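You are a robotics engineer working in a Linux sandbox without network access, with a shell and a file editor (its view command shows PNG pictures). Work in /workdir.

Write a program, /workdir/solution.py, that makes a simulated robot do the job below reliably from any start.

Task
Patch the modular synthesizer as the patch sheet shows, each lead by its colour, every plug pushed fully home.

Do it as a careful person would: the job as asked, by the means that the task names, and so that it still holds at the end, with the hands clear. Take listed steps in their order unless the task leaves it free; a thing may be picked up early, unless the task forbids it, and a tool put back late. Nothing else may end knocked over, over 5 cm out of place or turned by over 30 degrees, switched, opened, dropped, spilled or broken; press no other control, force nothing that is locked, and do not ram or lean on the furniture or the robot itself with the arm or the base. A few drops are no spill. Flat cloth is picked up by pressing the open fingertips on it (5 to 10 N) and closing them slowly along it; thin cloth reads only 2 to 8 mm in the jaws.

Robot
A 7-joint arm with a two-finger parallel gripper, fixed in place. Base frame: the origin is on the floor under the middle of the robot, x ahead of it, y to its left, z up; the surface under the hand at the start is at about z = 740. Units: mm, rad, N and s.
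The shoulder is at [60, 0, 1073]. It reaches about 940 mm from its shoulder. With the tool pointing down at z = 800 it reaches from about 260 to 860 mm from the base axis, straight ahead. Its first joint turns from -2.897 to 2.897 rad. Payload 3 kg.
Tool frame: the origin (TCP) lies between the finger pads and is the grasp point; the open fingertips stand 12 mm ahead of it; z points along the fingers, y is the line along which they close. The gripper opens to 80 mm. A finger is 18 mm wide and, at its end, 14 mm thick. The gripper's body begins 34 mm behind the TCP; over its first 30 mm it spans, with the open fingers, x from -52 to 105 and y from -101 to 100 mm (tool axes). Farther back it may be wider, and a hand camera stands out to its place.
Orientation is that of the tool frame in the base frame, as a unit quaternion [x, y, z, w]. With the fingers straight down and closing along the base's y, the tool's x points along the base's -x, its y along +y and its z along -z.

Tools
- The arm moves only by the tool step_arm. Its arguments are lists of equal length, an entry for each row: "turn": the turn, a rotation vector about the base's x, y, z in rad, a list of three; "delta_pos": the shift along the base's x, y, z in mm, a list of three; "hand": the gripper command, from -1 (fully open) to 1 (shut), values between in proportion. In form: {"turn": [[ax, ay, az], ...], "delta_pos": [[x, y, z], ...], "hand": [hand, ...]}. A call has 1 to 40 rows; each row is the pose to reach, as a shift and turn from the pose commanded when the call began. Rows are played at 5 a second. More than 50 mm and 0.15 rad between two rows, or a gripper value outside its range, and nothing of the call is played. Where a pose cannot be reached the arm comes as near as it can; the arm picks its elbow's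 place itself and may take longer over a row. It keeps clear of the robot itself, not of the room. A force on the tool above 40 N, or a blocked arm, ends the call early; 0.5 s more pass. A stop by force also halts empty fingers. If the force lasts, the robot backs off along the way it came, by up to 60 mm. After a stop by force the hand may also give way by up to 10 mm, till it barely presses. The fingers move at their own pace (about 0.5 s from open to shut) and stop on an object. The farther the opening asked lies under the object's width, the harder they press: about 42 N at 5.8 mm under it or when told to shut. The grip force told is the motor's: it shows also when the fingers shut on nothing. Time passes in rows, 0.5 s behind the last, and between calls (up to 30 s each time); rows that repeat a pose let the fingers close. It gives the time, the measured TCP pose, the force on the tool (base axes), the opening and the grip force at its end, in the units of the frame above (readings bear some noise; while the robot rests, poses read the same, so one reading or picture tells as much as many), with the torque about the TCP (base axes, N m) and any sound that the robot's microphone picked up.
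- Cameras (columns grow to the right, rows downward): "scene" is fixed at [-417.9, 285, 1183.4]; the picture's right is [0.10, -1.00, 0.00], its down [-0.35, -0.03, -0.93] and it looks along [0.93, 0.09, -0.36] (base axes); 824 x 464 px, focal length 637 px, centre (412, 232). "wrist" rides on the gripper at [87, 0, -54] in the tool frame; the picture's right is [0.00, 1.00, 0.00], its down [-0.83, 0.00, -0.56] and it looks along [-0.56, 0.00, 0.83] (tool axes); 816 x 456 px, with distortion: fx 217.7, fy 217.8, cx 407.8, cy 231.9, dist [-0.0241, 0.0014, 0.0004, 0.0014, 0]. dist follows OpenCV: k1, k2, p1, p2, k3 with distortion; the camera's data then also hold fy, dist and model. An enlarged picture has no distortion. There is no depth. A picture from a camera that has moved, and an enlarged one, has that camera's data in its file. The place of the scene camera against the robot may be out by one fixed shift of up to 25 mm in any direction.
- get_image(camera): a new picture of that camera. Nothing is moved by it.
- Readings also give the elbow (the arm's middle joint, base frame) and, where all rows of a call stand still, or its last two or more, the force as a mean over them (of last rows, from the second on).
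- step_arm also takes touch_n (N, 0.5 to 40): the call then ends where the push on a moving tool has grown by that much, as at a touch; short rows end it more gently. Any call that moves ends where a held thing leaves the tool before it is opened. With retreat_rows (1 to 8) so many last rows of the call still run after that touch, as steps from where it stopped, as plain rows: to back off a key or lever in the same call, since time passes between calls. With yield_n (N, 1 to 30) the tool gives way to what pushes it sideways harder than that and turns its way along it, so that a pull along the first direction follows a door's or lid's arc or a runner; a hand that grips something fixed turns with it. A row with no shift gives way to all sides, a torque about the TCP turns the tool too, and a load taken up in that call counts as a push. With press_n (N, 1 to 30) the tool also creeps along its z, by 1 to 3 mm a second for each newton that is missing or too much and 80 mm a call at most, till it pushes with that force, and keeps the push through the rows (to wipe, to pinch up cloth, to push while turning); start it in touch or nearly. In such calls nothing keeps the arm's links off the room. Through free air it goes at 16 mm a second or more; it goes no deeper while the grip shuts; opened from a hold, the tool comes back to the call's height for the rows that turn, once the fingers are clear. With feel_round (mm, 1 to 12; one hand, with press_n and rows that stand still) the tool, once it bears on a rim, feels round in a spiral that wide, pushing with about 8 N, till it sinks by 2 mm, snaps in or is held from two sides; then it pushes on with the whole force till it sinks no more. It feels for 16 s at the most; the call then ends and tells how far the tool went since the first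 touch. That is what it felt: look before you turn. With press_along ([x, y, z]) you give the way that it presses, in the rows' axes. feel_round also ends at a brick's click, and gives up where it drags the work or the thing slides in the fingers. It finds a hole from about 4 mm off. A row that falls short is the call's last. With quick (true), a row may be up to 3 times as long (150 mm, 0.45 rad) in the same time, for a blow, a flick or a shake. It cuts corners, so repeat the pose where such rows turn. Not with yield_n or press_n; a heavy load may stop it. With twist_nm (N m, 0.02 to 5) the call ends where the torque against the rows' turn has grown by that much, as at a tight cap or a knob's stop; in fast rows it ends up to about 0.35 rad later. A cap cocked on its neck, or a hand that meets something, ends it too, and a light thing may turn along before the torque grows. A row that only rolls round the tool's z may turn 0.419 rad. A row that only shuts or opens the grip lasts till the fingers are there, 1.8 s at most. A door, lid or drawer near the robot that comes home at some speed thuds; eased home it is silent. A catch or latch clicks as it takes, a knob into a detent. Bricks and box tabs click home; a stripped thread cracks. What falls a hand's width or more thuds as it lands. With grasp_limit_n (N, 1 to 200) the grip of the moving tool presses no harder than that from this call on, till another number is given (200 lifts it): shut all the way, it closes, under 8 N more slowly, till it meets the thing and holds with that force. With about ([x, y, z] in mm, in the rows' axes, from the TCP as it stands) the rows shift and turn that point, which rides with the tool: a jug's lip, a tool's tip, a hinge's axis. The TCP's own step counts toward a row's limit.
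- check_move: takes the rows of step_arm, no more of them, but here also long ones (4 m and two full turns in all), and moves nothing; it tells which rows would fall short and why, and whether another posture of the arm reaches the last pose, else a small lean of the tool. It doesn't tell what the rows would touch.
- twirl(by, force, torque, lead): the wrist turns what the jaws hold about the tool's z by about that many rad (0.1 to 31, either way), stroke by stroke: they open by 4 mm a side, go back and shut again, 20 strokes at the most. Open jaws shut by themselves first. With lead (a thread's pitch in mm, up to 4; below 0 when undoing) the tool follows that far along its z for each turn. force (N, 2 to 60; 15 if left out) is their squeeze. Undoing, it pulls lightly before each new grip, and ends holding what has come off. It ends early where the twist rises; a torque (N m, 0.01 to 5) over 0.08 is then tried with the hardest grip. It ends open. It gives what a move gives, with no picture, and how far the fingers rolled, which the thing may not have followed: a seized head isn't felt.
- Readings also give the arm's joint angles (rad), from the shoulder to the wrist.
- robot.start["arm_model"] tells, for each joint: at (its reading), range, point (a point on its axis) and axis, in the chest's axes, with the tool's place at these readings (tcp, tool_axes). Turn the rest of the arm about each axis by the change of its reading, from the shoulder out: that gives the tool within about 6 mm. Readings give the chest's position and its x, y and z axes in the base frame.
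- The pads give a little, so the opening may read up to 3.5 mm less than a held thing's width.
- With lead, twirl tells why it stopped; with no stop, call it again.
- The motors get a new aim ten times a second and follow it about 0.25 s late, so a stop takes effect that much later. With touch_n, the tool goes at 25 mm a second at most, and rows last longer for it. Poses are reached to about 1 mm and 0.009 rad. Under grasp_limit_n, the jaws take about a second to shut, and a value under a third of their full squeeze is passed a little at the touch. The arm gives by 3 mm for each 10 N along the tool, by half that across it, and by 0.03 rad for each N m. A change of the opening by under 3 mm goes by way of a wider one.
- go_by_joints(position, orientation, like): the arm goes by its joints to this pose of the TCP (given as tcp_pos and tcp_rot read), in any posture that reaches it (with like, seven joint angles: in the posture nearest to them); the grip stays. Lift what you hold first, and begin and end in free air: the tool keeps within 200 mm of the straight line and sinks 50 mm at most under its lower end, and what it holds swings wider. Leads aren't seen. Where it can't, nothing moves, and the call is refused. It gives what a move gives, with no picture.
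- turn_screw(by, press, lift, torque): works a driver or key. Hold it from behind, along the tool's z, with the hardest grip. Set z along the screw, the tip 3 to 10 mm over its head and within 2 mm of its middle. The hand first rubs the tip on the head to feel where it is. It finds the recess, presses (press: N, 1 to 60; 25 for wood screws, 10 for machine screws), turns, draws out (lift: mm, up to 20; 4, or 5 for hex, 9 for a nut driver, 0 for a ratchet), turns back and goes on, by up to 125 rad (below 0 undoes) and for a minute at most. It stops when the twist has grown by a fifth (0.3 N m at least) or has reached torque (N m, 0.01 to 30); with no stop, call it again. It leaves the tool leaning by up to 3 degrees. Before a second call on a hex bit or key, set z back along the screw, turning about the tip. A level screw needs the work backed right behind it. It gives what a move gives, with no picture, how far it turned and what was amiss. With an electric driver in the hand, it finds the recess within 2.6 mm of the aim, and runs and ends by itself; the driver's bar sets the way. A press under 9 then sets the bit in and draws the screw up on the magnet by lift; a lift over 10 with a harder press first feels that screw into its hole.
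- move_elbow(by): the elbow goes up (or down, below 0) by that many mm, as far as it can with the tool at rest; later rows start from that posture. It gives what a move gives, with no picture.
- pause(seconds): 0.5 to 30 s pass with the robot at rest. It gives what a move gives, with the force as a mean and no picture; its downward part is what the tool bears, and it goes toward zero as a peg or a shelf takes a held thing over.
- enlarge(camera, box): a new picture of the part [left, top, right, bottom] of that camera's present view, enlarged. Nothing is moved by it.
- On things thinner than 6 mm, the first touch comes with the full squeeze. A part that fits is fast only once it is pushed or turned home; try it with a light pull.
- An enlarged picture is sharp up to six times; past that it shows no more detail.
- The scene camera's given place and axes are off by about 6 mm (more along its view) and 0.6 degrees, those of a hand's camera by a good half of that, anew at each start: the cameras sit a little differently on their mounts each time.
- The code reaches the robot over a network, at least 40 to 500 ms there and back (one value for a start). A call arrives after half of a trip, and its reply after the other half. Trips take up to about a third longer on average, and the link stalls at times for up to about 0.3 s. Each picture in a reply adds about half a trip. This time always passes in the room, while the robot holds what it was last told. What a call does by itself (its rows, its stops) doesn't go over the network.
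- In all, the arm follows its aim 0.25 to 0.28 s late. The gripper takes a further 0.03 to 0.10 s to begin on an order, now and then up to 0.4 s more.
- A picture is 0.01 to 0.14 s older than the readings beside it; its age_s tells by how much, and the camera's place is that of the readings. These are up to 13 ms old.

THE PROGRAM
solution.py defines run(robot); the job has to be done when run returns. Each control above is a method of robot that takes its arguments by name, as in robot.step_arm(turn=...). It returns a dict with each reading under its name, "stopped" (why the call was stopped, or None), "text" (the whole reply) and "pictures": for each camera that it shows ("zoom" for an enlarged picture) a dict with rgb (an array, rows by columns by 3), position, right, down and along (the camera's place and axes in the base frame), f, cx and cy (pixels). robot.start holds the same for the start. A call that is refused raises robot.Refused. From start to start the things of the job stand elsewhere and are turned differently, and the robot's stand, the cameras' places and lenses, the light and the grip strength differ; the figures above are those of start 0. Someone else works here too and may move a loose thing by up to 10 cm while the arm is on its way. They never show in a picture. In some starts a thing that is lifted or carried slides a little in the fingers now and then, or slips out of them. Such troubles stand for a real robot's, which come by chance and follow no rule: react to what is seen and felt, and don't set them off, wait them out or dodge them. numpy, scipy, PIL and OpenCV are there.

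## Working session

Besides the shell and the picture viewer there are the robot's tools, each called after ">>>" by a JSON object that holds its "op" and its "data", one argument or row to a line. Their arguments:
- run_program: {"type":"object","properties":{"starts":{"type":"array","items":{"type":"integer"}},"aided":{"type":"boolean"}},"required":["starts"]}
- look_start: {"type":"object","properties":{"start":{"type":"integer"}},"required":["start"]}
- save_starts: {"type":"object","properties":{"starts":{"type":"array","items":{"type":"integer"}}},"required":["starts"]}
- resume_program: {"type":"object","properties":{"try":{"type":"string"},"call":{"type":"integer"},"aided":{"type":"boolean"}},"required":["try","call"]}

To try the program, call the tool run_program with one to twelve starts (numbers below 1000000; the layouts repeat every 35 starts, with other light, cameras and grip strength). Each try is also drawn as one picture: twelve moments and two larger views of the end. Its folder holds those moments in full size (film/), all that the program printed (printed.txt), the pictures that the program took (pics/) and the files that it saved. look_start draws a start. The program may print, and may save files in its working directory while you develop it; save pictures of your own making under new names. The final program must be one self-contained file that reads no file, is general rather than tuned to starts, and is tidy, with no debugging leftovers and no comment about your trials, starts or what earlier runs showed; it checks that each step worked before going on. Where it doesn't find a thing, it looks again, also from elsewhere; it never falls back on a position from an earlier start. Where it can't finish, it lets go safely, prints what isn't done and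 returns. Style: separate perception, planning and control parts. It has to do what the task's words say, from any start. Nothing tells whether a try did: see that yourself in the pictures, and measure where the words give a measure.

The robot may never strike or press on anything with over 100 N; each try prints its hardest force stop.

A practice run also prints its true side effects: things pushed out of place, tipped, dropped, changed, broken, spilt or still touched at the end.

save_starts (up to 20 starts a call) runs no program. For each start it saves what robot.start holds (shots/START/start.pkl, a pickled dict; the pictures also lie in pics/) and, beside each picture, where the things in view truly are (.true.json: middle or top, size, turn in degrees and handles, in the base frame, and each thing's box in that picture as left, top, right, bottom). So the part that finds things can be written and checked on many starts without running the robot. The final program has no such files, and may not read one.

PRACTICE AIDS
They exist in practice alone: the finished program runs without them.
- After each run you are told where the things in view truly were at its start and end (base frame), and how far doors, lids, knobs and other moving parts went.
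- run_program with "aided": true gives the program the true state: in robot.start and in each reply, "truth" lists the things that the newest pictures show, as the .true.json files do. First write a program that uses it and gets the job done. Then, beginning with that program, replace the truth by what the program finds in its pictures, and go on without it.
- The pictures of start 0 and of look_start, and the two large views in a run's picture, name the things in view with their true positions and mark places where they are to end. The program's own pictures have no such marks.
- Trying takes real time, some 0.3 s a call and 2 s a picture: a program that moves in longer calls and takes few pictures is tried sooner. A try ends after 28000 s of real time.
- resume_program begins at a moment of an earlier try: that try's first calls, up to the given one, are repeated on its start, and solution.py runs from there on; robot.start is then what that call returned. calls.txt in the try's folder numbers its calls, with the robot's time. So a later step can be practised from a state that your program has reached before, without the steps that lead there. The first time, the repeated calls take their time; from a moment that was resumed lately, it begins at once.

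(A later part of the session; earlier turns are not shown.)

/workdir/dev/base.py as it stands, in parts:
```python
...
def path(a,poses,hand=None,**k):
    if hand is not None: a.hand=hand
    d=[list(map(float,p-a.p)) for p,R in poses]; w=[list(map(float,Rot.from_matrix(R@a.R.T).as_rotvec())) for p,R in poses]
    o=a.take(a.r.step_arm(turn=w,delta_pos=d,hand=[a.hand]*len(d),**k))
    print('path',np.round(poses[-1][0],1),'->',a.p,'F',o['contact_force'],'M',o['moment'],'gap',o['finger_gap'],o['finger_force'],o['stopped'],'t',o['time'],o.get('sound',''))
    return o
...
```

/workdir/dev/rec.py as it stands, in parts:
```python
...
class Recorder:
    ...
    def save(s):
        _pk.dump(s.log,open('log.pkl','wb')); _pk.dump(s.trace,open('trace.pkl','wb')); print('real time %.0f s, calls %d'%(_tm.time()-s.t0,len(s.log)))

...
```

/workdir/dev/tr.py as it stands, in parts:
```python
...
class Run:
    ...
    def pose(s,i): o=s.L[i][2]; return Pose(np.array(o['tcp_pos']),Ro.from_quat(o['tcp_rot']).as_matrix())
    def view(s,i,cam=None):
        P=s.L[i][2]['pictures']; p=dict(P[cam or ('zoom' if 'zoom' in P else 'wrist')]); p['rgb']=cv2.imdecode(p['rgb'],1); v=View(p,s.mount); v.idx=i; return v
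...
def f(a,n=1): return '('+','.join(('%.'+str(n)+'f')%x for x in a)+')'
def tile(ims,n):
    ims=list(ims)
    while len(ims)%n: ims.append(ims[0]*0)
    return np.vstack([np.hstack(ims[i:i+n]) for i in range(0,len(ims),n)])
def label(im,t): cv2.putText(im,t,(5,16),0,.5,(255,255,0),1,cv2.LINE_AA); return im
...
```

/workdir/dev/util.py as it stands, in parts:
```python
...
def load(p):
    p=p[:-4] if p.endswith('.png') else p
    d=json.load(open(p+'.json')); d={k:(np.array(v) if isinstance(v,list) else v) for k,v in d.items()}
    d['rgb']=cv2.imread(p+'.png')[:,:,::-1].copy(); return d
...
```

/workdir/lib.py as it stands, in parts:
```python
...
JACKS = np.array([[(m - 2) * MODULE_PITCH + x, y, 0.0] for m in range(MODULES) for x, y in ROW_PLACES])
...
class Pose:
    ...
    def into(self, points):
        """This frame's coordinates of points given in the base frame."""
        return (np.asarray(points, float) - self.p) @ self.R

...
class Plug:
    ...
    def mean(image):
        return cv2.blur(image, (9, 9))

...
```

View /workdir/runs/013_start0/film.png

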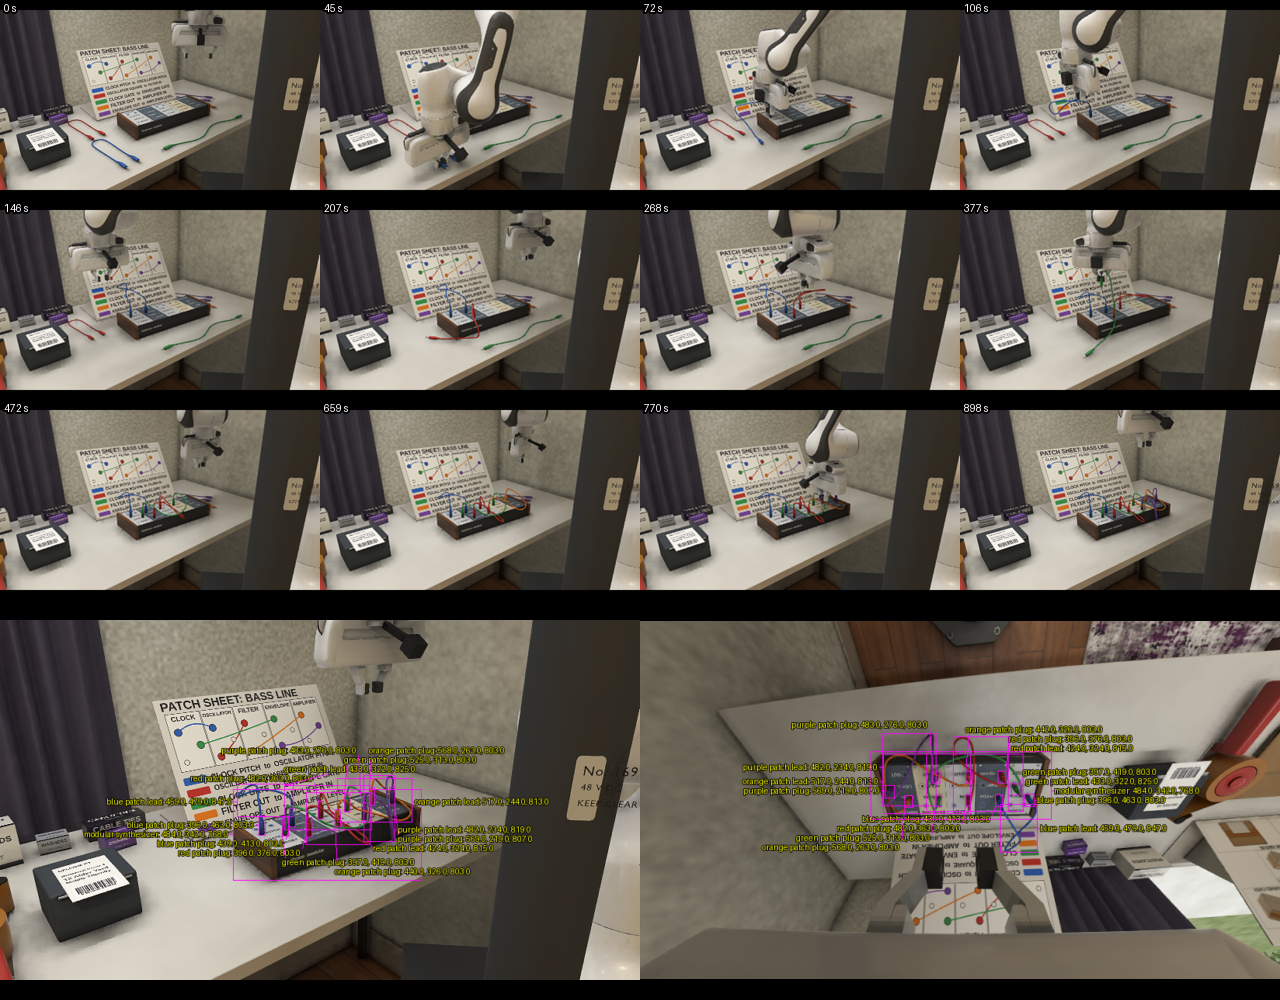

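```bash
cd /workdir && grep -v '^ *$' runs/013_start8/printed.txt | cut -c1-190; python3 - <<'E'
import pickle,collections,numpy as np
L=pickle.load(open('runs/013_start0/log.pkl','rb'))
d=collections.defaultdict(list)
for i,(n,k,o,dt) in enumerate(L): d[n+('P' if 'pictures' in o and o['pictures'] else '')].append(dt)
for n,v in d.items(): print(n,len(v),round(sum(v)),round(np.mean(v),2))
t=[(o['time'],dt,n,len(k.get('hand',[]))) for n,k,o,dt in L if 'time' in o]
x=np.array([(b[0]-a[0],b[1]) for a,b in zip(t,t[1:]) if b[2]=='step_arm']); print(np.polyfit(x[:,0],x[:,1],1), x.sum(0))
E
```

```text
#19 t22 calibrate -> [[513.2,156.6,791.7] [-5.1,-1.,6.7,0.,0.,0.] 0.03]
#25 t38 look_for_plugs blue -> [[P[-281.6,48.5,-46.5][0.16,-0.99,0.01]s0.84 P[-326.7,40.8,-46.5][0.17,-0.99,0.0]s0.82] []]
#25 t38 plan_grasp -> G(c1.1,o37,roll3,pitch0,P[34.3,0.,9.1][1.0,0,0.02])
#25 t38 plan_grasp -> G(c2.8,o48,roll3,pitch-10,P[32.4,0.,5.9][0.99,0,-0.12])
#27 t43 plan_grasp -> G(c1.0,o37,roll3,pitch0,P[34.3,0.,9.][1.0,0,0.02])
#31 t52 close_on -> None | held P[34.3,-0.,9.7][1.0,0,0.02] gap 9.7 F [-0.2,-1.2,-0.3]
#38 t66 stand_upright blue 0 -> None | held P[1.8,0.5,41.7][0.09,0,1.0] gap 10.2 F [0.5,0.5,-0.2]
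#41 t69 line_up blue 0 -> [-153.1,12.5,35.7] | held P[1.9,-0.7,35.4][-0.07,0,1.0]s0.74 gap 10.2 F [-0.4,0.5,-0.2]
#46 t74 line_up blue 0 -> [-153.5,12.6,35.5] | held P[2.2,-0.6,35.3][-0.07,0,1.0]s0.68 gap 10.2 F [-0.9,-0.5,-0.2]
#52 t86 press_home 0 -> None
#62 t103 look_for_plugs blue -> [[P[-336.7,-83.1,-46.6][-0.57,-0.82,-0.0]s0.84] []]
#62 t103 plan_grasp -> G(c2.4,o48,roll0,pitch0,P[28.2,0.,6.6][1.0,0,0.0])
#64 t109 plan_grasp -> G(c2.4,o48,roll0,pitch0,P[28.1,0.,7.][1.0,0,0.0])
#67 t114 close_on -> EXC
blue: something is under the hand
#71 t121 overlook -> None
#75 t127 look_for_plugs blue -> [[P[-336.8,-82.8,-46.5][-0.56,-0.83,0.0]s0.85] []]
#75 t127 plan_grasp -> G(c3.7,o48,roll0,pitch12,P[24.2,0.,13.5][0.98,0,0.21])
#77 t131 plan_grasp -> G(c3.7,o48,roll0,pitch12,P[23.7,0.,14.][0.98,0,0.22])
#81 t141 close_on -> None | held P[23.5,0.,14.8][0.98,0,0.22] gap 9.9 F [-0.9,-0.8,0.3]
#88 t159 stand_upright blue 3 -> None | held P[-1.5,0.,35.6][0.09,0,1.0] gap 10.0 F [-0.7,-0.3,-0.2]
#91 t164 line_up blue 3 -> [-83.1,5.4,32.1] | held P[-3.8,-0.5,32.4][0.1,-0.01,0.99]s0.50 gap 10.0 F [-0.7,-0.7,-0.5]
#96 t169 line_up blue 3 -> [-83.5,6.1,31.] | held P[-1.4,-0.6,31.1][0.14,0,0.99]s0.39 gap 10.0 F [0.,-0.1,0.]
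#102 t180 press_home 3 -> None
#106 t185 look_for_plugs red -> [[P[-295.8,-103.5,-46.6][-0.41,-0.91,-0.0]s0.88 P[-266.5,-106.6,-46.6][-0.4,-0.92,-0.0]s0.87] []]
#106 t185 plan_grasp -> G(c1.9,o48,roll0,pitch12,P[30.6,0.,14.8][0.98,0,0.21])
#106 t185 plan_grasp -> G(c2.2,o19,roll7,pitch0,P[35.6,0.,9.4][1.0,0,0.0])
#108 t191 plan_grasp -> G(c1.8,o48,roll-3,pitch0,P[32.8,0.,10.4][1.0,0,0.06])
#110 t195 plan_grasp -> G(c1.9,o48,roll0,pitch12,P[30.5,0.,14.9][0.98,0,0.21])
#113 t200 close_on -> EXC
red: something is under the hand
#117 t206 overlook -> None
#121 t212 look_for_plugs red -> [[P[-294.8,-103.7,-46.6][-0.38,-0.92,-0.0]s0.85 P[-265.9,-106.3,-46.6][-0.43,-0.9,0.0]s0.84] []]
#121 t212 plan_grasp -> G(c3.1,o48,roll-3,pitch0,P[33.,0.,10.1][1.0,0,0.05])
#121 t212 plan_grasp -> G(c1.0,o19,roll7,pitch0,P[35.6,0.,9.4][1.0,0,-0.0])
#123 t216 plan_grasp -> G(c0.7,o22,roll0,pitch0,P[37.5,0.,6.5][1.0,0,-0.0])
#126 t221 close_on -> EXC
red: something is under the hand
#130 t226 overlook -> None
#134 t232 look_for_plugs red -> [[P[-294.8,-103.4,-46.6][-0.38,-0.93,-0.0]s0.85 P[-265.9,-106.,-46.6][-0.43,-0.9,0.0]s0.84] []]
#134 t232 plan_grasp -> G(c3.1,o48,roll-3,pitch0,P[33.,0.,10.1][1.0,0,0.05])
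#134 t232 plan_grasp -> G(c2.0,o19,roll7,pitch0,P[35.6,0.,9.4][1.0,0,-0.0])
#136 t236 plan_grasp -> G(c2.0,o19,roll7,pitch0,P[35.6,0.,9.4][1.0,0,-0.0])
#140 t244 close_on -> None | held P[35.6,-0.1,10.][1.0,0,-0.0] gap 9.8 F [-0.4,-0.3,0.1]
#147 t260 stand_upright red 5 -> None | held P[2.7,0.2,43.9][0.09,0,1.0] gap 10.0 F [-0.1,-0.4,-0.1]
#150 t264 line_up red 5 -> [-83.6,-43.4,40.] | held P[1.,-0.6,39.7][0,0,1.0]s0.78 gap 10.0 F [0.4,-0.5,0.4]
#155 t268 line_up red 5 -> [-84.5,-43.7,39.7] | held P[1.3,-0.5,39.2][-0.01,0.01,1.0]s0.68 gap 10.0 F [-0.2,0.2,-1.]
#167 t304 press_home 5 -> None
#177 t320 look_for_plugs red -> [[P[-47.8,-41.3,5.1][0.99,0.13,-0.02]s0.86] []]
#177 t320 plan_grasp -> G(c1.2,o22,roll0,pitch0,P[37.2,0.,7.3][1.0,0,0.02])
#179 t328 plan_grasp -> G(c1.2,o22,roll0,pitch0,P[37.2,0.,7.3][1.0,0,0.02])
#182 t333 close_on -> EXC
red: something is under the hand
#186 t340 overlook -> None
#190 t347 look_for_plugs red -> [[P[-48.,-40.7,5.4][0.99,0.13,0.0]s0.84] []]
#190 t347 plan_grasp -> G(c2.4,o29,roll0,pitch0,P[36.5,0.,6.6][1.0,0,-0.0])
#192 t351 plan_grasp -> G(c2.4,o29,roll0,pitch0,P[36.5,0.,6.5][1.0,0,-0.0])
#196 t358 close_on -> None | held P[36.5,0.,11.6][1.0,0,-0.0] gap 9.8 F [0.4,1.,0.8]
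#203 t373 stand_upright red 6 -> None | held P[3.5,0.3,46.4][0.09,0,1.0] gap 9.6 F [0.8,0.2,-1.]
#206 t376 line_up red 6 -> [-16.2,12.3,46.5] | held P[2.8,-0.4,45.9][0.07,0.01,1.0]s0.83 gap 9.6 F [0.5,-0.3,0.5]
#212 t387 press_home 6 -> None
#216 t396 look_for_plugs green -> [[P[-112.4,-124.3,-46.6][-1.0,0.07,-0.0]s0.84] []]
#216 t396 plan_grasp -> G(c2.3,o26,roll9,pitch0,P[33.2,0.,9.5][1.0,0,-0.04])
#220 t404 look_for_plugs green -> [[P[324.5,-154.7,-46.6][1.0,-0.07,-0.01]s0.82] []]
#220 t404 plan_grasp -> G(c0.0,o22,roll0,pitch0,P[37.4,0.,6.7][1.0,0,0.01])
#222 t410 plan_grasp -> G(c0.0,o22,roll0,pitch0,P[37.5,0.,6.6][1.0,0,0.0])
#226 t417 close_on -> None | held P[37.5,0.,7.5][1.0,0,0.0] gap 9.7 F [-0.4,-0.7,-0.2]
#233 t433 stand_upright green 1 -> None | held P[3.7,-0.2,42.4][0.09,0,1.0] gap 10.4 F [0.6,-0.6,0.3]
#236 t436 line_up green 1 -> [-120.7,-15.5,38.2] | held P[4.5,-0.6,38.2][-0.04,0,1.0]s0.83 gap 10.4 F [-0.8,1.1,-0.6]
#242 t448 press_home 1 -> None
#252 t464 look_for_plugs green -> [[P[-28.3,-129.,-46.6][0.99,-0.17,-0.0]s0.89] []]
#252 t464 plan_grasp -> G(c1.9,o19,roll-9,pitch0,P[34.8,0.,10.3][1.0,0,0.0])
#254 t474 plan_grasp -> G(c1.9,o19,roll-9,pitch0,P[34.8,0.,10.2][1.0,0,0.0])
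#258 t482 close_on -> None | held P[34.8,0.1,11.][1.0,0,0.0] gap 9.2 F [-0.8,-0.1,-1.]
#265 t496 stand_upright green 9 -> None | held P[2.1,0.3,44.6][0.09,0,1.0] gap 10.0 F [0.3,-0.2,0.]
#268 t500 line_up green 9 -> [51.4,12.5,43.5] | held P[2.,-0.5,43.3][0.09,0,1.0]s0.73 gap 10.0 F [0.,0.4,0.4]
#274 t512 press_home 9 -> None
#278 t519 look_for_plugs orange -> [[P[250.6,-79.2,-46.9][-0.21,-0.98,-0.03]s0.84 P[205.8,-68.9,-46.][-0.21,-0.98,0.01]s0.79] []]
#278 t519 plan_grasp -> G(c0.7,o19,roll9,pitch0,P[35.,0.,10.5][1.0,0,0.03])
#278 t519 plan_grasp -> G(c2.7,o19,roll11,pitch0,P[34.3,0.,10.5][1.0,0,-0.01])
#280 t523 plan_grasp -> G(c1.0,o19,roll9,pitch0,P[34.8,0.,10.3][1.0,0,0.01])
#284 t531 close_on -> None | held P[34.8,-0.1,11.1][1.0,0,0.01] gap 9.5 F [-0.2,-0.3,0.3]
#291 t546 stand_upright orange 12 -> None | held P[1.8,0.7,44.9][0.09,0,1.0] gap 10.0 F [0.3,-0.2,-0.8]
#294 t549 line_up orange 12 -> [112.1,13.2,42.9] | held P[1.7,-0.7,42.8][0.1,0,1.0]s0.75 gap 10.0 F [-0.5,-0.3,0.7]
#300 t560 press_home 12 -> None
#310 t576 look_for_plugs orange -> [[] []]
#314 t581 look_for_plugs orange -> [[P[187.4,-60.4,-48.5][0.07,-0.99,-0.14]s0.49] []]
#314 t581 plan_grasp -> None
#320 t592 plan_laying 12 -> P[296.1,-106.9,-46.5][0.78,-0.62,0.0]
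#324 t601 take_standing 12 -> None | held P[0.,0.,41.][0,0,1.0] gap 10.3 F [-2.2,1.2,0.1]
#330 t629 lay_out orange 12 -> None | held P[0.,0.,41.][0,0,1.0] gap 10.2 F [-0.1,-0.2,0.]
#333 t631 line_up orange 12 -> [116.1,12.3,41.6] | held P[3.8,-0.6,41.2][0.05,0.01,1.0]s0.72 gap 10.2 F [0.2,0.7,-0.9]
#338 t636 line_up orange 12 -> [115.8,12.,41.8] | held P[3.7,-0.8,41.2][0.05,0,1.0]s0.65 gap 10.2 F [1.,-0.8,-0.3]
#344 t648 press_home 12 -> None
#348 t657 look_for_plugs orange -> [[P[293.,-124.9,-46.6][1.0,-0.06,0.0]s0.85] []]
#348 t657 plan_grasp -> G(c0.0,o22,roll0,pitch0,P[37.5,0.,6.6][1.0,0,-0.0])
#350 t661 plan_grasp -> G(c0.0,o22,roll0,pitch0,P[37.5,0.,6.6][1.0,0,-0.0])
#354 t669 close_on -> None | held P[37.5,0.,7.4][1.0,0,-0.0] gap 10.0 F [0.5,0.4,-0.6]
#361 t686 stand_upright orange 8 -> None | held P[3.2,0.3,41.2][0.09,0,1.0] gap 10.0 F [0.2,0.5,-0.3]
#364 t690 line_up orange 8 -> [-13.7,-43.2,36.7] | held P[4.3,-0.5,36.5][0.01,0,1.0]s0.73 gap 10.0 F [0.6,-0.5,-0.1]
#370 t701 press_home 8 -> None
#374 t708 look_for_plugs purple -> [[P[352.8,-84.5,-46.6][0.27,-0.96,-0.0]s0.58 P[396.9,-72.8,-46.6][0.26,-0.97,-0.0]s0.54] []]
#374 t708 plan_grasp -> G(c0.0,o22,roll0,pitch0,P[37.5,0.,6.6][1.0,0,0.0])
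#374 t708 plan_grasp -> G(c1.0,o37,roll0,pitch12,P[31.4,0.,15.][0.98,0,0.21])
#376 t712 plan_grasp -> G(c0.0,o22,roll0,pitch0,P[37.5,0.,6.4][1.0,0,-0.0])
#380 t720 close_on -> None | held P[37.5,0.,7.1][1.0,0,-0.0] gap 9.7 F [-0.1,-0.9,-0.1]
#387 t736 stand_upright purple 13 -> None | held P[3.2,0.5,40.6][0.09,0,1.0] gap 10.1 F [-0.4,-0.1,-0.3]
#390 t738 line_up purple 13 -> [151.4,-15.1,37.5] | held P[3.,-0.7,37.5][0,0,1.0]s0.71 gap 10.1 F [-0.7,0.8,-0.6]
#395 t744 line_up purple 13 -> [152.,-15.2,37.6] | held P[3.2,-0.5,37.3][-0.01,0.01,1.0]s0.65 gap 10.1 F [-0.5,-0.3,-0.7]
#401 t755 press_home 13 -> None
#411 t772 look_for_plugs purple -> [[P[366.7,-68.8,-46.6][0.74,-0.67,-0.0]s0.54] []]
#411 t772 plan_grasp -> G(c0.0,o22,roll0,pitch0,P[37.5,0.,6.6][1.0,0,0.0])
#413 t776 plan_grasp -> G(c0.0,o22,roll0,pitch0,P[37.5,0.,6.6][1.0,0,-0.0])
#417 t784 close_on -> None | held P[37.5,0.,7.5][1.0,0,-0.0] gap 9.6 F [-0.6,-0.7,-0.6]
#424 t801 stand_upright purple 11 -> None | held P[3.3,0.5,42.3][0.09,0,1.0] gap 10.1 F [-0.5,-0.4,0.]
#427 t804 line_up purple 11 -> [53.4,-43.3,36.9] | held P[2.,-0.6,37.1][-0.09,0,1.0]s0.79 gap 10.1 F [0.2,-0.3,0.9]
#432 t809 line_up purple 11 -> [52.2,-43.6,38.5] | held P[2.,-0.5,38.2][-0.05,-0.01,1.0]s0.66 gap 10.1 F [0.,0.6,-0.3]
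#438 t825 press_home 11 -> None
#452 t853 inspect -> {0: 1.25, 3: 1.25, 5: None, 6: 1.25, 1: 1.75, 9: 2.0, 12: 1.25, 8: 1.0, 13: 0.5, 11: 3.0}
#456 t863 take_standing 1 -> None | held P[0.,0.,41.][0,0,1.0] gap 9.6 F [-0.2,0.1,-0.2]
#460 t874 press_home 1 -> None
#464 t883 take_standing 9 -> None | held P[0.,0.,41.][0,0,1.0] gap 9.9 F [-0.4,-0.4,-0.8]
#473 t896 press_home 9 -> None
#477 t904 take_standing 11 -> None | held P[0.,0.,41.][0,0,1.0] gap 10.1 F [-2.6,1.5,0.4]
#481 t910 press_home 11 -> None
real time 1638 s, calls 483
RESULT 9 t 912.6
startP 1 0 0.0
step_arm 329 1609 4.89
get_imageP 29 44 1.51
enlargeP 119 202 1.7
[ 2.4867701  -1.89953779] [ 898.3        1608.91764808]
```

```bash
cd /workdir && python3 dev/calls.py 013_start0 363-378 458-477 | cut -c1-220
```

```text
363 t689 r2 d(8,-0,0) h1.00 lim=200.0 -> (192.3,-46.0,32.6) y-180 z(0,0) F(-0,-0,-0) g10.3/42  |p(2.6,0.6,16.8)t0 z809
364 t692 r12 d(-43,29,22) h1.00  -> (148.6,-17.3,54.2) y-150 z(4,3) F(1,-0,0) g10.3/42  |p(3.1,0.0,17.2)t5 z830
365 enlarge
366 enlarge
367 t694 r1 d(2,1,-8) h1.00  -> (150.6,-16.8,47.0) y-151 z(-1,-1) F(0,0,0) g10.3/42  |p(2.8,-0.3,17.3)t1 z823
368 t696 r7 d(0,0,-19) h1.00 touch=7.0 -> (152.4,-15.4,31.9) y-151 z(-1,-1) F(1,1,0) g10.3/42 stopped in row 7:  |p(3.2,0.0,17.2)t1 z808
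369 t699 r10 d(0,0,-19) h1.00 touch=19.9 -> (151.9,-15.7,30.8) y-151 z(-1,-0) F(1,1,3) g10.3/42 stopped in row 8:  |p(2.7,-0.1,17.0)t0 z807
370 t700 r1 d(0,0,0) h1.00  -> (151.6,-16.0,30.8) y-150 z(-1,-0) F(2,3,2) g10.3/42  |p(2.4,0.0,17.0)t1 z807
371 t701 r1 d(0,0,0) h0.50  -> (151.6,-16.1,30.7) y-150 z(-1,-0) F(0,0,-0) g19.8/0  |p(2.3,0.2,16.9)t0 z807
372 t702 r2 d(-3,-0,-0) h0.50  -> (148.4,-17.0,29.7) y-150 z(-0,0) F(0,0,1) g19.8/0  |p(-0.7,-0.5,15.9)t0 z807
373 t704 r1 d(0,0,0) h1.00 lim=200.0 -> (148.4,-17.0,29.5) y-150 z(-0,0) F(-0,1,2) g9.7/42  |p(-0.8,-0.6,15.7)t1 z807
374 t706 r9 d(0,0,-16) h1.00 touch=22.1 -> (148.7,-17.0,29.2) y-150 z(-0,0) F(-0,-1,5) g9.6/42 stopped in row 7:  |p(-0.5,-0.4,15.4)t1 z807
375 t707 r1 d(0,0,0) h1.00  -> (148.7,-17.0,29.2) y-150 z(-0,-0) F(1,-1,3) g9.6/42  |p(-0.5,-0.4,15.4)t1 z807
376 t708 r1 d(0,0,0) h0.50  -> (148.7,-17.2,28.1) y-150 z(-0,-0) F(-0,-0,-0) g19.8/0  |p(-0.5,-0.2,14.3)t1 z807
377 t710 r6 d(-26,-15,70) h0.50  -> (122.9,-33.2,99.0) y-150 z(0,0) F(0,-0,0) g19.8/0  
378 t713 r12 d(27,-38,101) h0.45  -> (150.6,-69.6,198.8) y-90 z(-0,0) F(-0,-0,0) g21.7/0  

458 enlarge
459 t868 r7 d(81,24,-79) h0.50  -> (169.2,-17.1,85.4) y-1 z(-0,-0) F(2,0,0) g19.5/0  
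460 enlarge
461 t872 r17 d(-22,-2,-55) h0.50 touch=6.0 -> (148.1,-19.6,31.3) y-1 z(-0,-0) F(1,-1,1) g19.5/0  |p(1.2,-2.5,17.5)t1 z807
462 t873 r1 d(0,0,0) h1.00 lim=200.0 -> (148.2,-18.4,31.6) y-1 z(-0,0) F(-0,3,-0) g9.8/42  |p(0.5,-0.5,17.8)t2 z807
463 t875 r10 d(0,0,-19) h1.00 touch=20.0 -> (148.1,-17.5,31.3) y-0 z(-0,0) F(2,4,1) g9.8/43 stopped in row 7:  |p(1.3,-0.2,17.5)t1 z807
464 t876 r1 d(0,0,0) h1.00  -> (148.0,-17.7,31.3) y-1 z(0,1) F(0,4,1) g9.8/42  |p(1.3,-0.4,17.5)t1 z807
465 t878 r1 d(0,0,0) h0.50  -> (147.9,-17.8,31.2) y-0 z(0,1) F(0,1,0) g19.8/0  |p(1.4,-0.4,17.4)t1 z807
466 t880 r2 d(1,1,0) h0.50  -> (149.5,-17.5,30.4) y-0 z(-0,0) F(-0,1,-1) g19.8/0  |p(-0.1,-0.3,16.6)t1 z807
467 t881 r1 d(0,0,0) h1.00 lim=200.0 -> (149.5,-17.5,30.3) y-1 z(0,0) F(0,0,2) g9.5/42  |p(-0.3,-0.3,16.5)t1 z807
468 t883 r9 d(0,0,-17) h1.00 touch=22.4 -> (149.1,-16.6,29.9) y-1 z(0,-0) F(0,-2,4) g9.5/42 stopped in row 7:  |p(0.2,0.5,16.1)t1 z807
469 t884 r1 d(0,0,0) h1.00  -> (149.2,-16.6,29.9) y-1 z(-0,-0) F(3,0,3) g9.5/42  |p(0.1,0.5,16.1)t1 z807
470 t885 r1 d(0,0,0) h0.50  -> (149.2,-16.8,29.8) y-1 z(-0,0) F(-0,-0,-1) g19.8/0  |p(0.1,0.4,16.0)t1 z807
471 t886 r2 d(-0,1,0) h0.50  -> (147.9,-16.9,29.0) y-1 z(-0,0) F(-0,-1,0) g19.8/0  |p(1.4,0.2,15.2)t1 z807
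472 t888 r1 d(0,0,0) h1.00 lim=200.0 -> (147.9,-16.9,29.0) y-1 z(-0,0) F(-0,-1,1) g9.7/42  |p(1.4,0.2,15.2)t1 z807
473 t890 r8 d(0,0,-16) h1.00 touch=29.4 -> (147.8,-16.6,29.1) y-1 z(-0,-0) F(-2,-3,5) g9.7/42 stopped in row 8:  |p(1.6,0.5,15.3)t1 z807
474 t891 r1 d(0,0,0) h1.00  -> (147.8,-16.6,29.1) y-1 z(-0,-0) F(0,-2,4) g9.7/42  |p(1.6,0.5,15.3)t1 z807
475 t892 r1 d(0,0,0) h0.50  -> (147.8,-16.7,29.2) y-1 z(-0,0) F(1,0,1) g20.0/0  |p(1.5,0.4,15.4)t1 z807
476 t894 r6 d(30,0,70) h0.50  -> (178.3,-16.1,97.3) y-1 z(-0,0) F(1,-0,-1) g20.0/0  
477 t898 r16 d(-178,-94,171) h0.50  -> (0.3,-109.6,268.2) y-91 z(-0,0) F(-0,-0,1) g20.0/0  
```

```bash
cd /workdir && cat > dev/t_show.py <<'E'
import sys; sys.path.insert(0,'/workdir/dev')
from tr import *
ims=[]
for a in sys.argv[1:]:
    n,idx=a.split(':'); r=Run(n)
    for i in idx.split(','):
        v=r.view(int(i)); ims.append(label(cv2.resize(v.rgb.copy(),(816,456)),f'{n} {i}'))
save('v/x.png',tile(ims,2))
E
python3 dev/t_show.py 013_start0:365,366,460,445,446,448 && echo ok
```

```text
Traceback (most recent call last):
  File "/workdir/dev/t_show.py", line 7, in <module>
    v=r.view(int(i)); ims.append(label(cv2.resize(v.rgb.copy(),(816,456)),f'{n} {i}'))
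  File "/workdir/dev/tr.py", line 22, in view
    P=s.L[i][2]['pictures']; p=dict(P[cam or ('zoom' if 'zoom' in P else 'wrist')]); p['rgb']=cv2.imdecode(p['rgb'],1); v=View(p,s.mount); v.idx=i; return v
                                    ~^^^^^^^^^^^^^^^^^^^^^^^^^^^^^^^^^^^^^^^^^^^^^
KeyError: 'wrist'
```

```bash
cd /workdir && python3 dev/calls.py 013_start0 444-458 | cut -c1-120; python3 dev/t_show.py 013_start0:365,366,460,446,448,450 && echo ok
```

```text
444 t836 r6 d(8,29,70) h0.50  -> (55.3,-21.6,94.3) y74 z(-0,1) F(-0,-0,-0) g20.0/0  
445 t842 r25 d(-146,-89,71) h0.45  -> (-91.7,-110.0,166.1) y-90 z(-0,0) F(1,0,-1) g21.7/0  
446 enlarge
447 t845 r9 d(180,-0,0) h0.45  -> (88.9,-111.4,165.3) y-90 z(-0,0) F(0,-1,-0) g21.7/0  
448 enlarge
449 t847 r6 d(-90,0,0) h0.45  -> (0.6,-112.2,164.6) y-91 z(-0,0) F(-0,-1,0) g21.7/0  
450 enlarge
451 t850 r9 d(-190,40,0) h0.45  -> (-189.4,-72.3,166.3) y-137 z(0,0) F(-0,-0,-0) g21.7/0  
452 enlarge
453 t854 r15 d(380,-0,0) h0.45  -> (190.6,-72.4,164.7) y-45 z(-0,0) F(-0,-0,0) g21.7/0  
454 enlarge
455 t860 r19 d(-280,30,0) h0.45  -> (-92.4,-40.0,165.3) y-165 z(0,0) F(1,0,-0) g21.7/0  
456 enlarge
457 t865 r22 d(180,0,0) h0.45  -> (89.1,-40.7,164.8) y-16 z(-0,0) F(0,0,-0) g21.7/0  
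458 enlarge

ok
```

View /workdir/v/x.png

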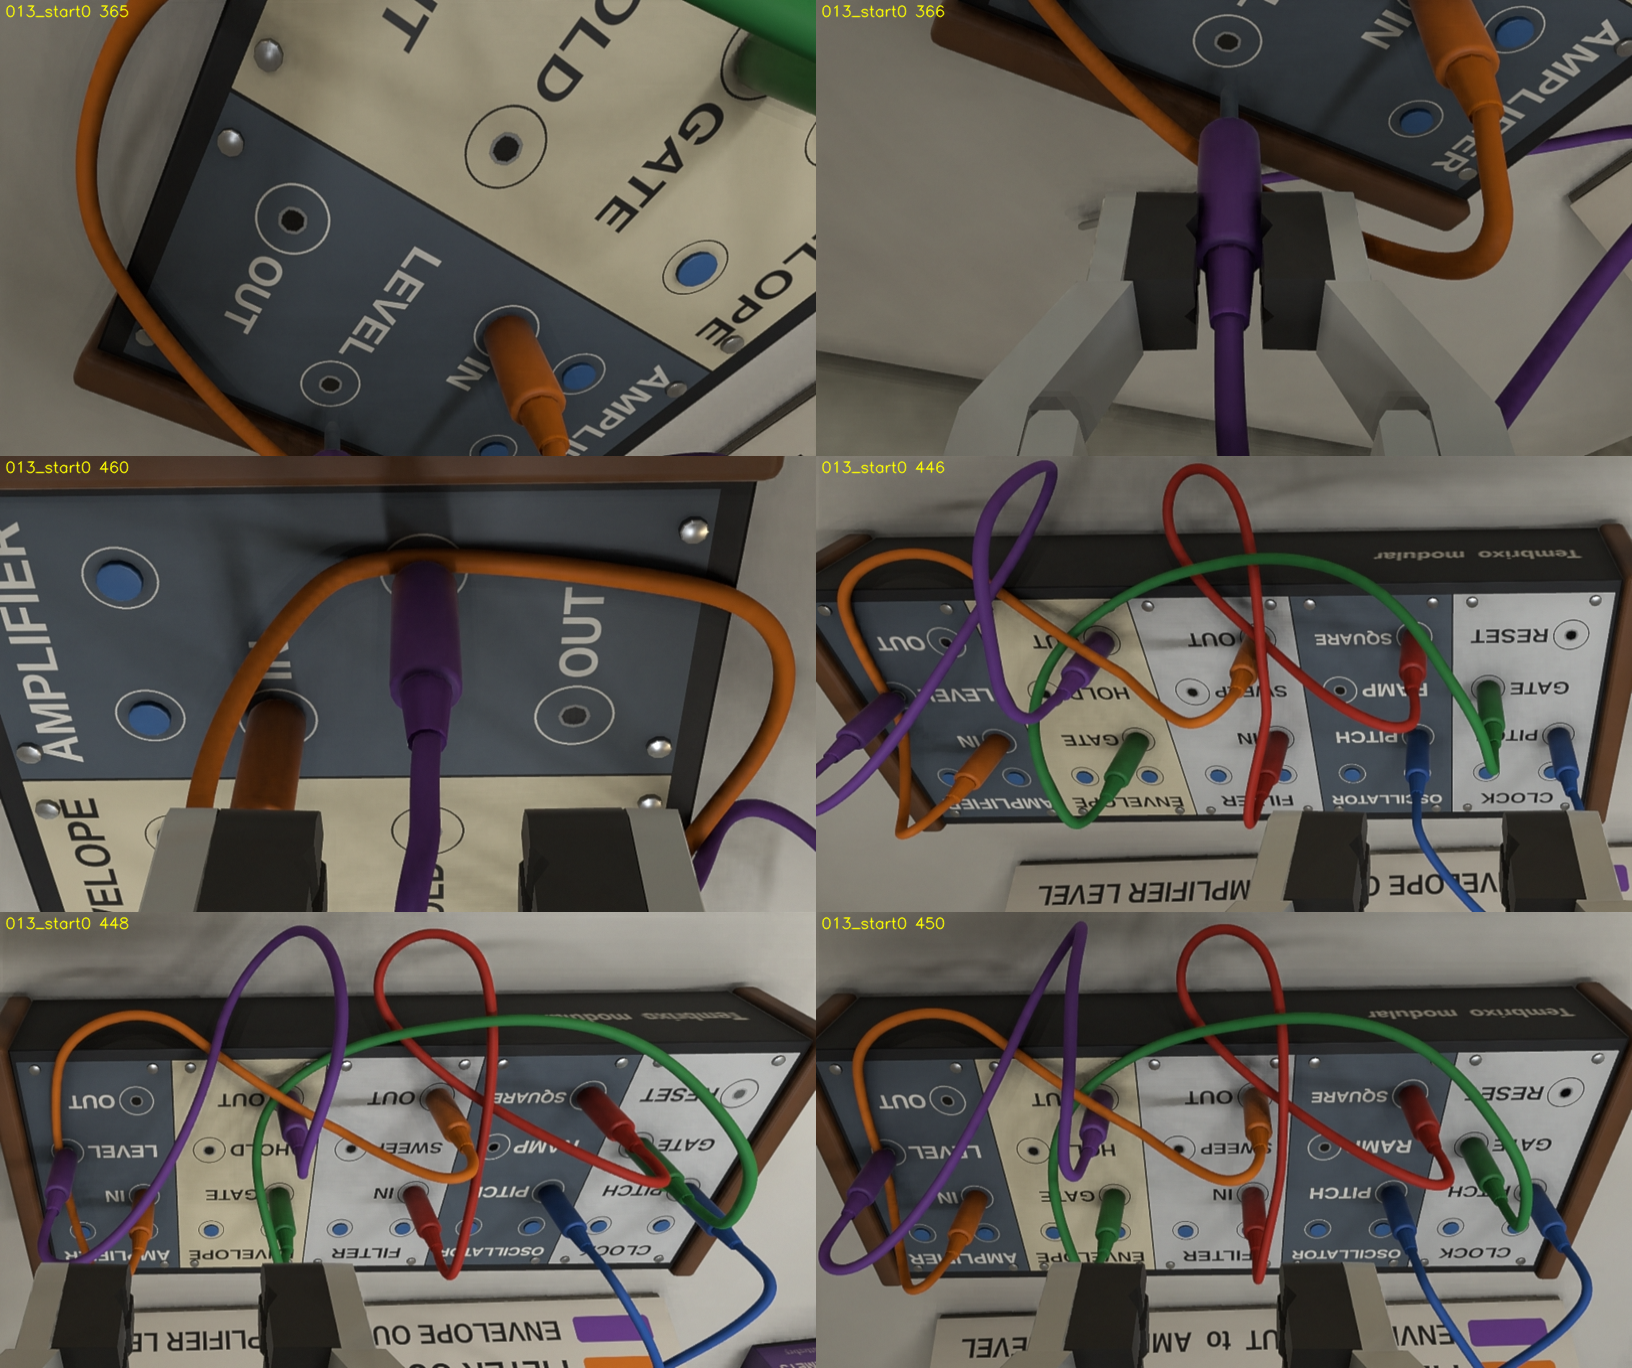

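```bash
cd /workdir && cat > dev/t_ins.py <<'E'
import sys; sys.path.insert(0,'/workdir/dev')
from tr import *
for n in sys.argv[1:]:
    r=Run(n); print(n)
    for t in r.T:
        if t['name']!='line_up' or t['res']=='EXC': continue
        col,jack=t['args'][:2]; i=t['n1']; P=t['panel']
        out=[]
        j=i
        while j<len(r.L) and 'tcp_pos' in r.L[j][2] and r.L[j][1]['hand'][-1]>0.99 and j<i+4:
            o=r.L[j][2]; k=r.L[j][1]; pose=r.pose(j)
            c=[x for x in o['truth'] if x['name']==col+' patch plug']
            x=min(c,key=lambda x:np.linalg.norm(x['centre']-pose.p)) if c else None
            syn=[x for x in o['truth'] if 'synth' in x['name']]
            snd=[l[:40] for l in o['text'].split('\n') if 'hear' in l or 'sound' in l]
            est=P.into(pose.out(t['held'].tip))-JACKS[jack]
            out.append(f"{'T%.0f'%k['touch_n'] if 'touch_n' in k else 'feel' if 'feel_round' in k else 'mv'}{'!' if o['stopped'] else ''} est{f(est)} "+(f"c{f(P.into(x['centre'])-JACKS[jack],0)}t{x['tilt']}" if x else '')+' '+''.join(snd))
            j+=1
        print(i,col,jack,'s%.2f'%t['held'].support,' | '.join(out))
E
python3 dev/t_ins.py 013_start0 013_start8 | cut -c1-260
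```

```text
013_start0
42 blue 0 s0.86 mv est(-2.3,-2.8,5.7) c(-2,-2,30)t3  | T7! est(-0.7,-1.5,-8.8) c(-1,-1,15)t2  | T20! est(-0.5,-1.2,-13.9) c(-1,-1,10)t3 heard: snap | mv est(-0.5,-1.2,-13.9) c(-1,-1,10)t3 
74 blue 3 s0.78 mv est(3.0,-1.5,5.9) c(3,-0,30)t3  | T7! est(2.7,-1.7,-0.1) c(3,-0,24)t3  | mv est(3.0,-3.0,11.6) c(3,-2,36)t3 
79 blue 3 s0.75 mv est(3.0,-2.6,5.7) c(3,-1,29)t3  | T7! est(2.2,-1.1,-0.0) c(3,0,24)t3  | feel! est(-1.7,-1.3,-8.6) c(-2,-0,16)t5  | T20! est(-1.3,-1.5,-14.1) c(-0,-0,10)t4 heard: snap
106 red 5 s0.82 mv est(-0.9,-0.2,5.7) c(-1,1,29)t4  | T7! est(-1.2,-0.6,-1.3) c(-1,-0,23)t4  | mv est(-1.3,-0.9,11.5) c(-1,-0,35)t4 
111 red 5 s0.86 mv est(-0.9,-1.5,4.7) c(-1,-0,29)t3  | T7! est(-0.9,-0.7,-1.1) c(-1,-0,23)t3  | feel! est(-0.4,-1.6,-9.2) c(-0,-1,15)t3  | T20! est(-0.3,-1.4,-13.8) c(-0,-1,10)t3 heard: snap
144 red 6 s0.90 mv est(-0.4,-1.8,7.3) c(1,-1,32)t2  | T7! est(-0.9,-1.8,-9.9) c(-0,-1,15)t2  | T20! est(-0.6,-1.7,-14.3) c(1,-1,10)t1 heard: snap | mv est(-0.6,-1.8,-14.3) c(1,-1,10)t1 
170 green 1 s0.82 mv est(1.7,-2.2,5.1) c(1,-2,29)t3  | T7! est(0.5,-1.5,-9.1) c(1,-1,15)t2  | T20! est(0.6,-1.2,-13.3) c(1,-1,10)t2 heard: snap | mv est(0.5,-1.2,-13.3) c(1,-1,10)t2 
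205 green 1 s0.74 mv est(1.7,-2.9,5.1) c(2,-2,29)t3  | T7! est(1.9,-2.9,0.3) c(2,-2,24)t3  | mv est(2.1,-3.1,11.5) c(2,-2,35)t3 
210 green 1 s0.69 mv est(1.1,-3.1,6.1) c(1,-2,29)t4  | T7! est(1.8,-2.6,0.5) c(1,-1,24)t3  | feel! est(1.0,-2.0,-12.9) c(-0,-1,10)t1 heard: snap | T20! est(1.0,-2.0,-13.1) c(-0,-1,10)t1 
237 green 9 s0.91 mv est(2.6,-0.9,5.8) c(1,-0,30)t2  | T7! est(2.0,0.0,-0.7) c(0,1,24)t2  | mv est(2.7,0.4,10.9) c(2,1,36)t2 
242 green 9 s0.77 mv est(2.6,-0.3,6.1) c(1,-0,30)t3  | T7! est(1.6,0.1,0.1) c(0,0,24)t3  | feel! est(1.4,-2.4,-9.4) c(0,-3,14)t3  | T20! est(1.4,-1.0,-13.4) c(0,-1,10)t1 heard: snap
269 orange 12 s0.74 mv est(-1.1,0.0,5.8) c(-1,-1,29)t3  | T7! est(0.6,-0.3,-0.7) c(1,-2,23)t2  | mv est(-0.1,-0.7,11.2) c(0,-2,35)t2 
274 orange 12 s0.73 mv est(0.9,-1.6,4.9) c(1,-3,29)t3  | T7! est(0.9,-0.2,-8.8) c(2,-1,15)t2  | T20! est(0.8,0.3,-13.5) c(0,-1,10)t1 heard: snap | mv est(0.7,0.3,-13.5) c(0,-1,10)t1 
309 orange 12 s0.71 mv est(0.2,-1.1,5.5) c(-1,-2,29)t2  | T7! est(1.8,-0.3,-9.1) c(1,-1,15)t2  | T19! est(1.6,0.2,-14.0) c(0,-1,10)t1 heard: snap | mv est(1.5,0.3,-14.0) c(0,-1,10)t1 
335 orange 8 s0.78 mv est(-0.7,-0.8,6.7) c(-2,-2,32)t1  | T7! est(-0.5,-1.0,-1.6) c(-2,-2,24)t1  | mv est(0.3,-0.1,11.3) c(-1,-1,37)t1 
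340 orange 8 s0.76 mv est(1.5,-0.5,5.3) c(-1,-1,31)t1  | T7! est(0.4,-0.3,-1.9) c(-1,-1,24)t1  | feel! est(2.6,-0.1,-11.3) c(0,-1,14)t0  | T19! est(2.5,0.1,-15.6) c(1,-1,10)t0 heard: snap
367 purple 13 s0.79 mv est(-1.0,-1.1,5.8) c(-1,-2,30)t1  | T7! est(0.7,0.4,-9.3) c(0,-1,15)t1  | T20! est(0.4,0.5,-10.4) c(0,-1,14)t0  | mv est(0.1,0.2,-10.4) c(0,-1,14)t1 
407 purple 11 s0.69 mv est(-1.2,0.2,7.5) c(-3,-1,33)t0  | T7! est(0.2,0.6,-2.1) c(-2,-0,24)t0  | mv est(0.4,-1.4,11.9) c(-2,-2,38)t0 
418 purple 11 s0.40 mv est(0.2,-0.7,6.2) c(-2,-4,23)t5  | T7! est(0.4,1.1,-0.7) c(-1,-3,17)t6  | mv est(-0.5,-1.1,12.2) c(-3,-5,29)t6 
423 purple 11 s0.34 mv est(0.1,0.7,8.3) c(-4,-5,24)t9  | T7! est(-0.5,-0.1,7.9) c(-4,-6,24)t10  | feel est(0.8,1.9,2.1) c(-7,-6,19)t36  | mv est(-0.0,-0.3,7.6) c(-7,-9,25)t36 
439 purple 11 s0.61 mv est(-0.6,-3.6,1.8) c(-1,-3,26)t2  | T7! est(0.8,-2.5,-9.0) c(0,-2,15)t2  | T20! est(0.9,-2.2,-14.1) c(0,-2,10)t2 heard: snap | mv est(0.9,-2.2,-14.1) c(0,-2,10)t2 
013_start8
42 blue 0 s0.74 mv est(0.4,0.7,5.9) c(-1,-1,30)t4  | T7! est(0.1,1.2,-0.6) c(-1,0,24)t3  | mv est(0.2,1.3,11.3) c(-1,0,35)t3 
47 blue 0 s0.68 mv est(0.2,1.6,6.1) c(-1,1,30)t3  | T7! est(-0.0,1.3,-8.0) c(-2,0,16)t3  | T20! est(0.5,1.4,-13.3) c(-1,1,11)t3 heard: snap | mv est(0.5,1.3,-13.3) c(-1,1,11)t3 
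92 blue 3 s0.50 mv est(1.4,0.0,5.3) c(1,-3,32)t1  | T7! est(0.0,-0.1,-1.6) c(-1,-3,25)t1  | mv est(1.5,0.6,11.7) c(1,-1,38)t1 
97 blue 3 s0.39 mv est(1.9,0.9,5.9) c(1,-1,31)t3  | T7! est(-0.1,0.6,-8.4) c(-1,-0,17)t3  | T20! est(0.2,0.8,-13.9) c(-1,-0,11)t3 heard: snap | mv est(0.3,0.9,-13.8) c(-1,-0,11)t3 
151 red 5 s0.78 mv est(-0.4,2.5,6.0) c(-1,2,31)t2  | T7! est(-0.6,3.6,-0.3) c(-0,3,25)t2  | mv est(-0.3,2.4,12.3) c(0,2,37)t2 
156 red 5 s0.68 mv est(0.3,-0.2,6.9) c(-0,-0,31)t3  | T7! est(1.7,-0.1,0.2) c(1,-0,25)t3  | feel est(2.5,0.0,-4.1) c(5,-1,23)t23  | T12! est(2.0,-0.8,-5.1) c(6,-1,22)t28 
207 red 6 s0.83 mv est(0.4,0.4,5.4) c(-1,-0,30)t4  | T7! est(-0.1,1.4,-7.7) c(-2,1,17)t3  | T20! est(0.8,1.6,-13.9) c(-1,1,11)t1 heard: snap | mv est(0.5,1.6,-13.9) c(-1,1,11)t2 
237 green 1 s0.83 mv est(-0.3,0.8,6.8) c(-2,1,31)t4  | T7! est(-0.2,0.9,-7.2) c(-2,1,17)t4  | T20! est(0.5,1.3,-12.9) c(-1,1,11)t3 heard: snap | mv est(0.4,1.3,-12.8) c(-1,1,11)t4 
269 green 9 s0.73 mv est(-0.9,0.6,5.6) c(-1,0,31)t2  | T7! est(-0.9,0.9,-9.6) c(-1,0,16)t1  | T20! est(-0.4,1.0,-15.5) c(-1,0,11)t1 heard: snap | mv est(-1.0,0.6,-15.3) c(-1,0,11)t2 
295 orange 12 s0.75 mv est(-1.6,-0.1,5.5) c(1,0,30)t4  | T7! est(-0.8,0.1,-8.1) c(1,1,16)t3  | T20! est(-1.3,0.6,-14.5) c(1,0,11)t2 heard: snap | mv est(-1.4,0.6,-14.5) c(1,0,11)t2 
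334 orange 12 s0.72 mv est(1.4,0.7,8.4) c(3,-1,32)t5  | T7! est(0.2,1.1,-0.3) c(2,0,24)t5  | mv est(0.3,0.7,12.5) c(2,0,36)t5 
339 orange 12 s0.65 mv est(0.4,0.5,7.3) c(2,0,31)t5  | T7! est(-0.3,0.6,-6.5) c(1,-1,17)t4  | T20! est(-1.5,1.9,-14.1) c(1,0,11)t2 heard: snap | mv est(-1.4,1.7,-14.1) c(1,0,11)t3 
365 orange 8 s0.73 mv est(2.2,-0.9,6.7) c(2,-0,32)t3  | T7! est(0.9,0.2,-8.8) c(0,0,16)t3  | T20! est(0.7,0.5,-14.0) c(0,0,11)t3 heard: snap | mv est(0.7,0.5,-14.0) c(0,0,11)t3 
391 purple 13 s0.71 mv est(-0.0,-2.1,6.5) c(1,-1,31)t4  | T7! est(-0.5,-1.5,-0.2) c(0,-1,24)t3  | mv est(-1.8,-2.3,11.1) c(-1,-1,36)t3 
396 purple 13 s0.65 mv est(-0.0,-1.4,5.3) c(2,-1,30)t4  | T7! est(-0.5,-0.0,-7.9) c(2,1,16)t3  | T20! est(-0.2,0.2,-13.2) c(2,1,11)t4 heard: snap | mv est(-0.3,0.1,-13.2) c(1,0,11)t3 
428 purple 11 s0.79 mv est(-1.7,-1.1,6.7) c(-1,-1,31)t3  | T7! est(-0.3,-0.9,-0.4) c(1,-1,24)t3  | mv est(-1.2,-2.5,10.5) c(-1,-2,35)t3 
433 purple 11 s0.66 mv est(-1.0,-1.7,5.1) c(-1,-1,31)t1  | T7! est(0.0,0.1,-9.3) c(-1,1,16)t1  | T20! est(-0.2,0.1,-14.6) c(-1,1,11)t1 heard: snap | mv est(-0.3,-0.2,-14.6) c(-1,1,11)t1 
```

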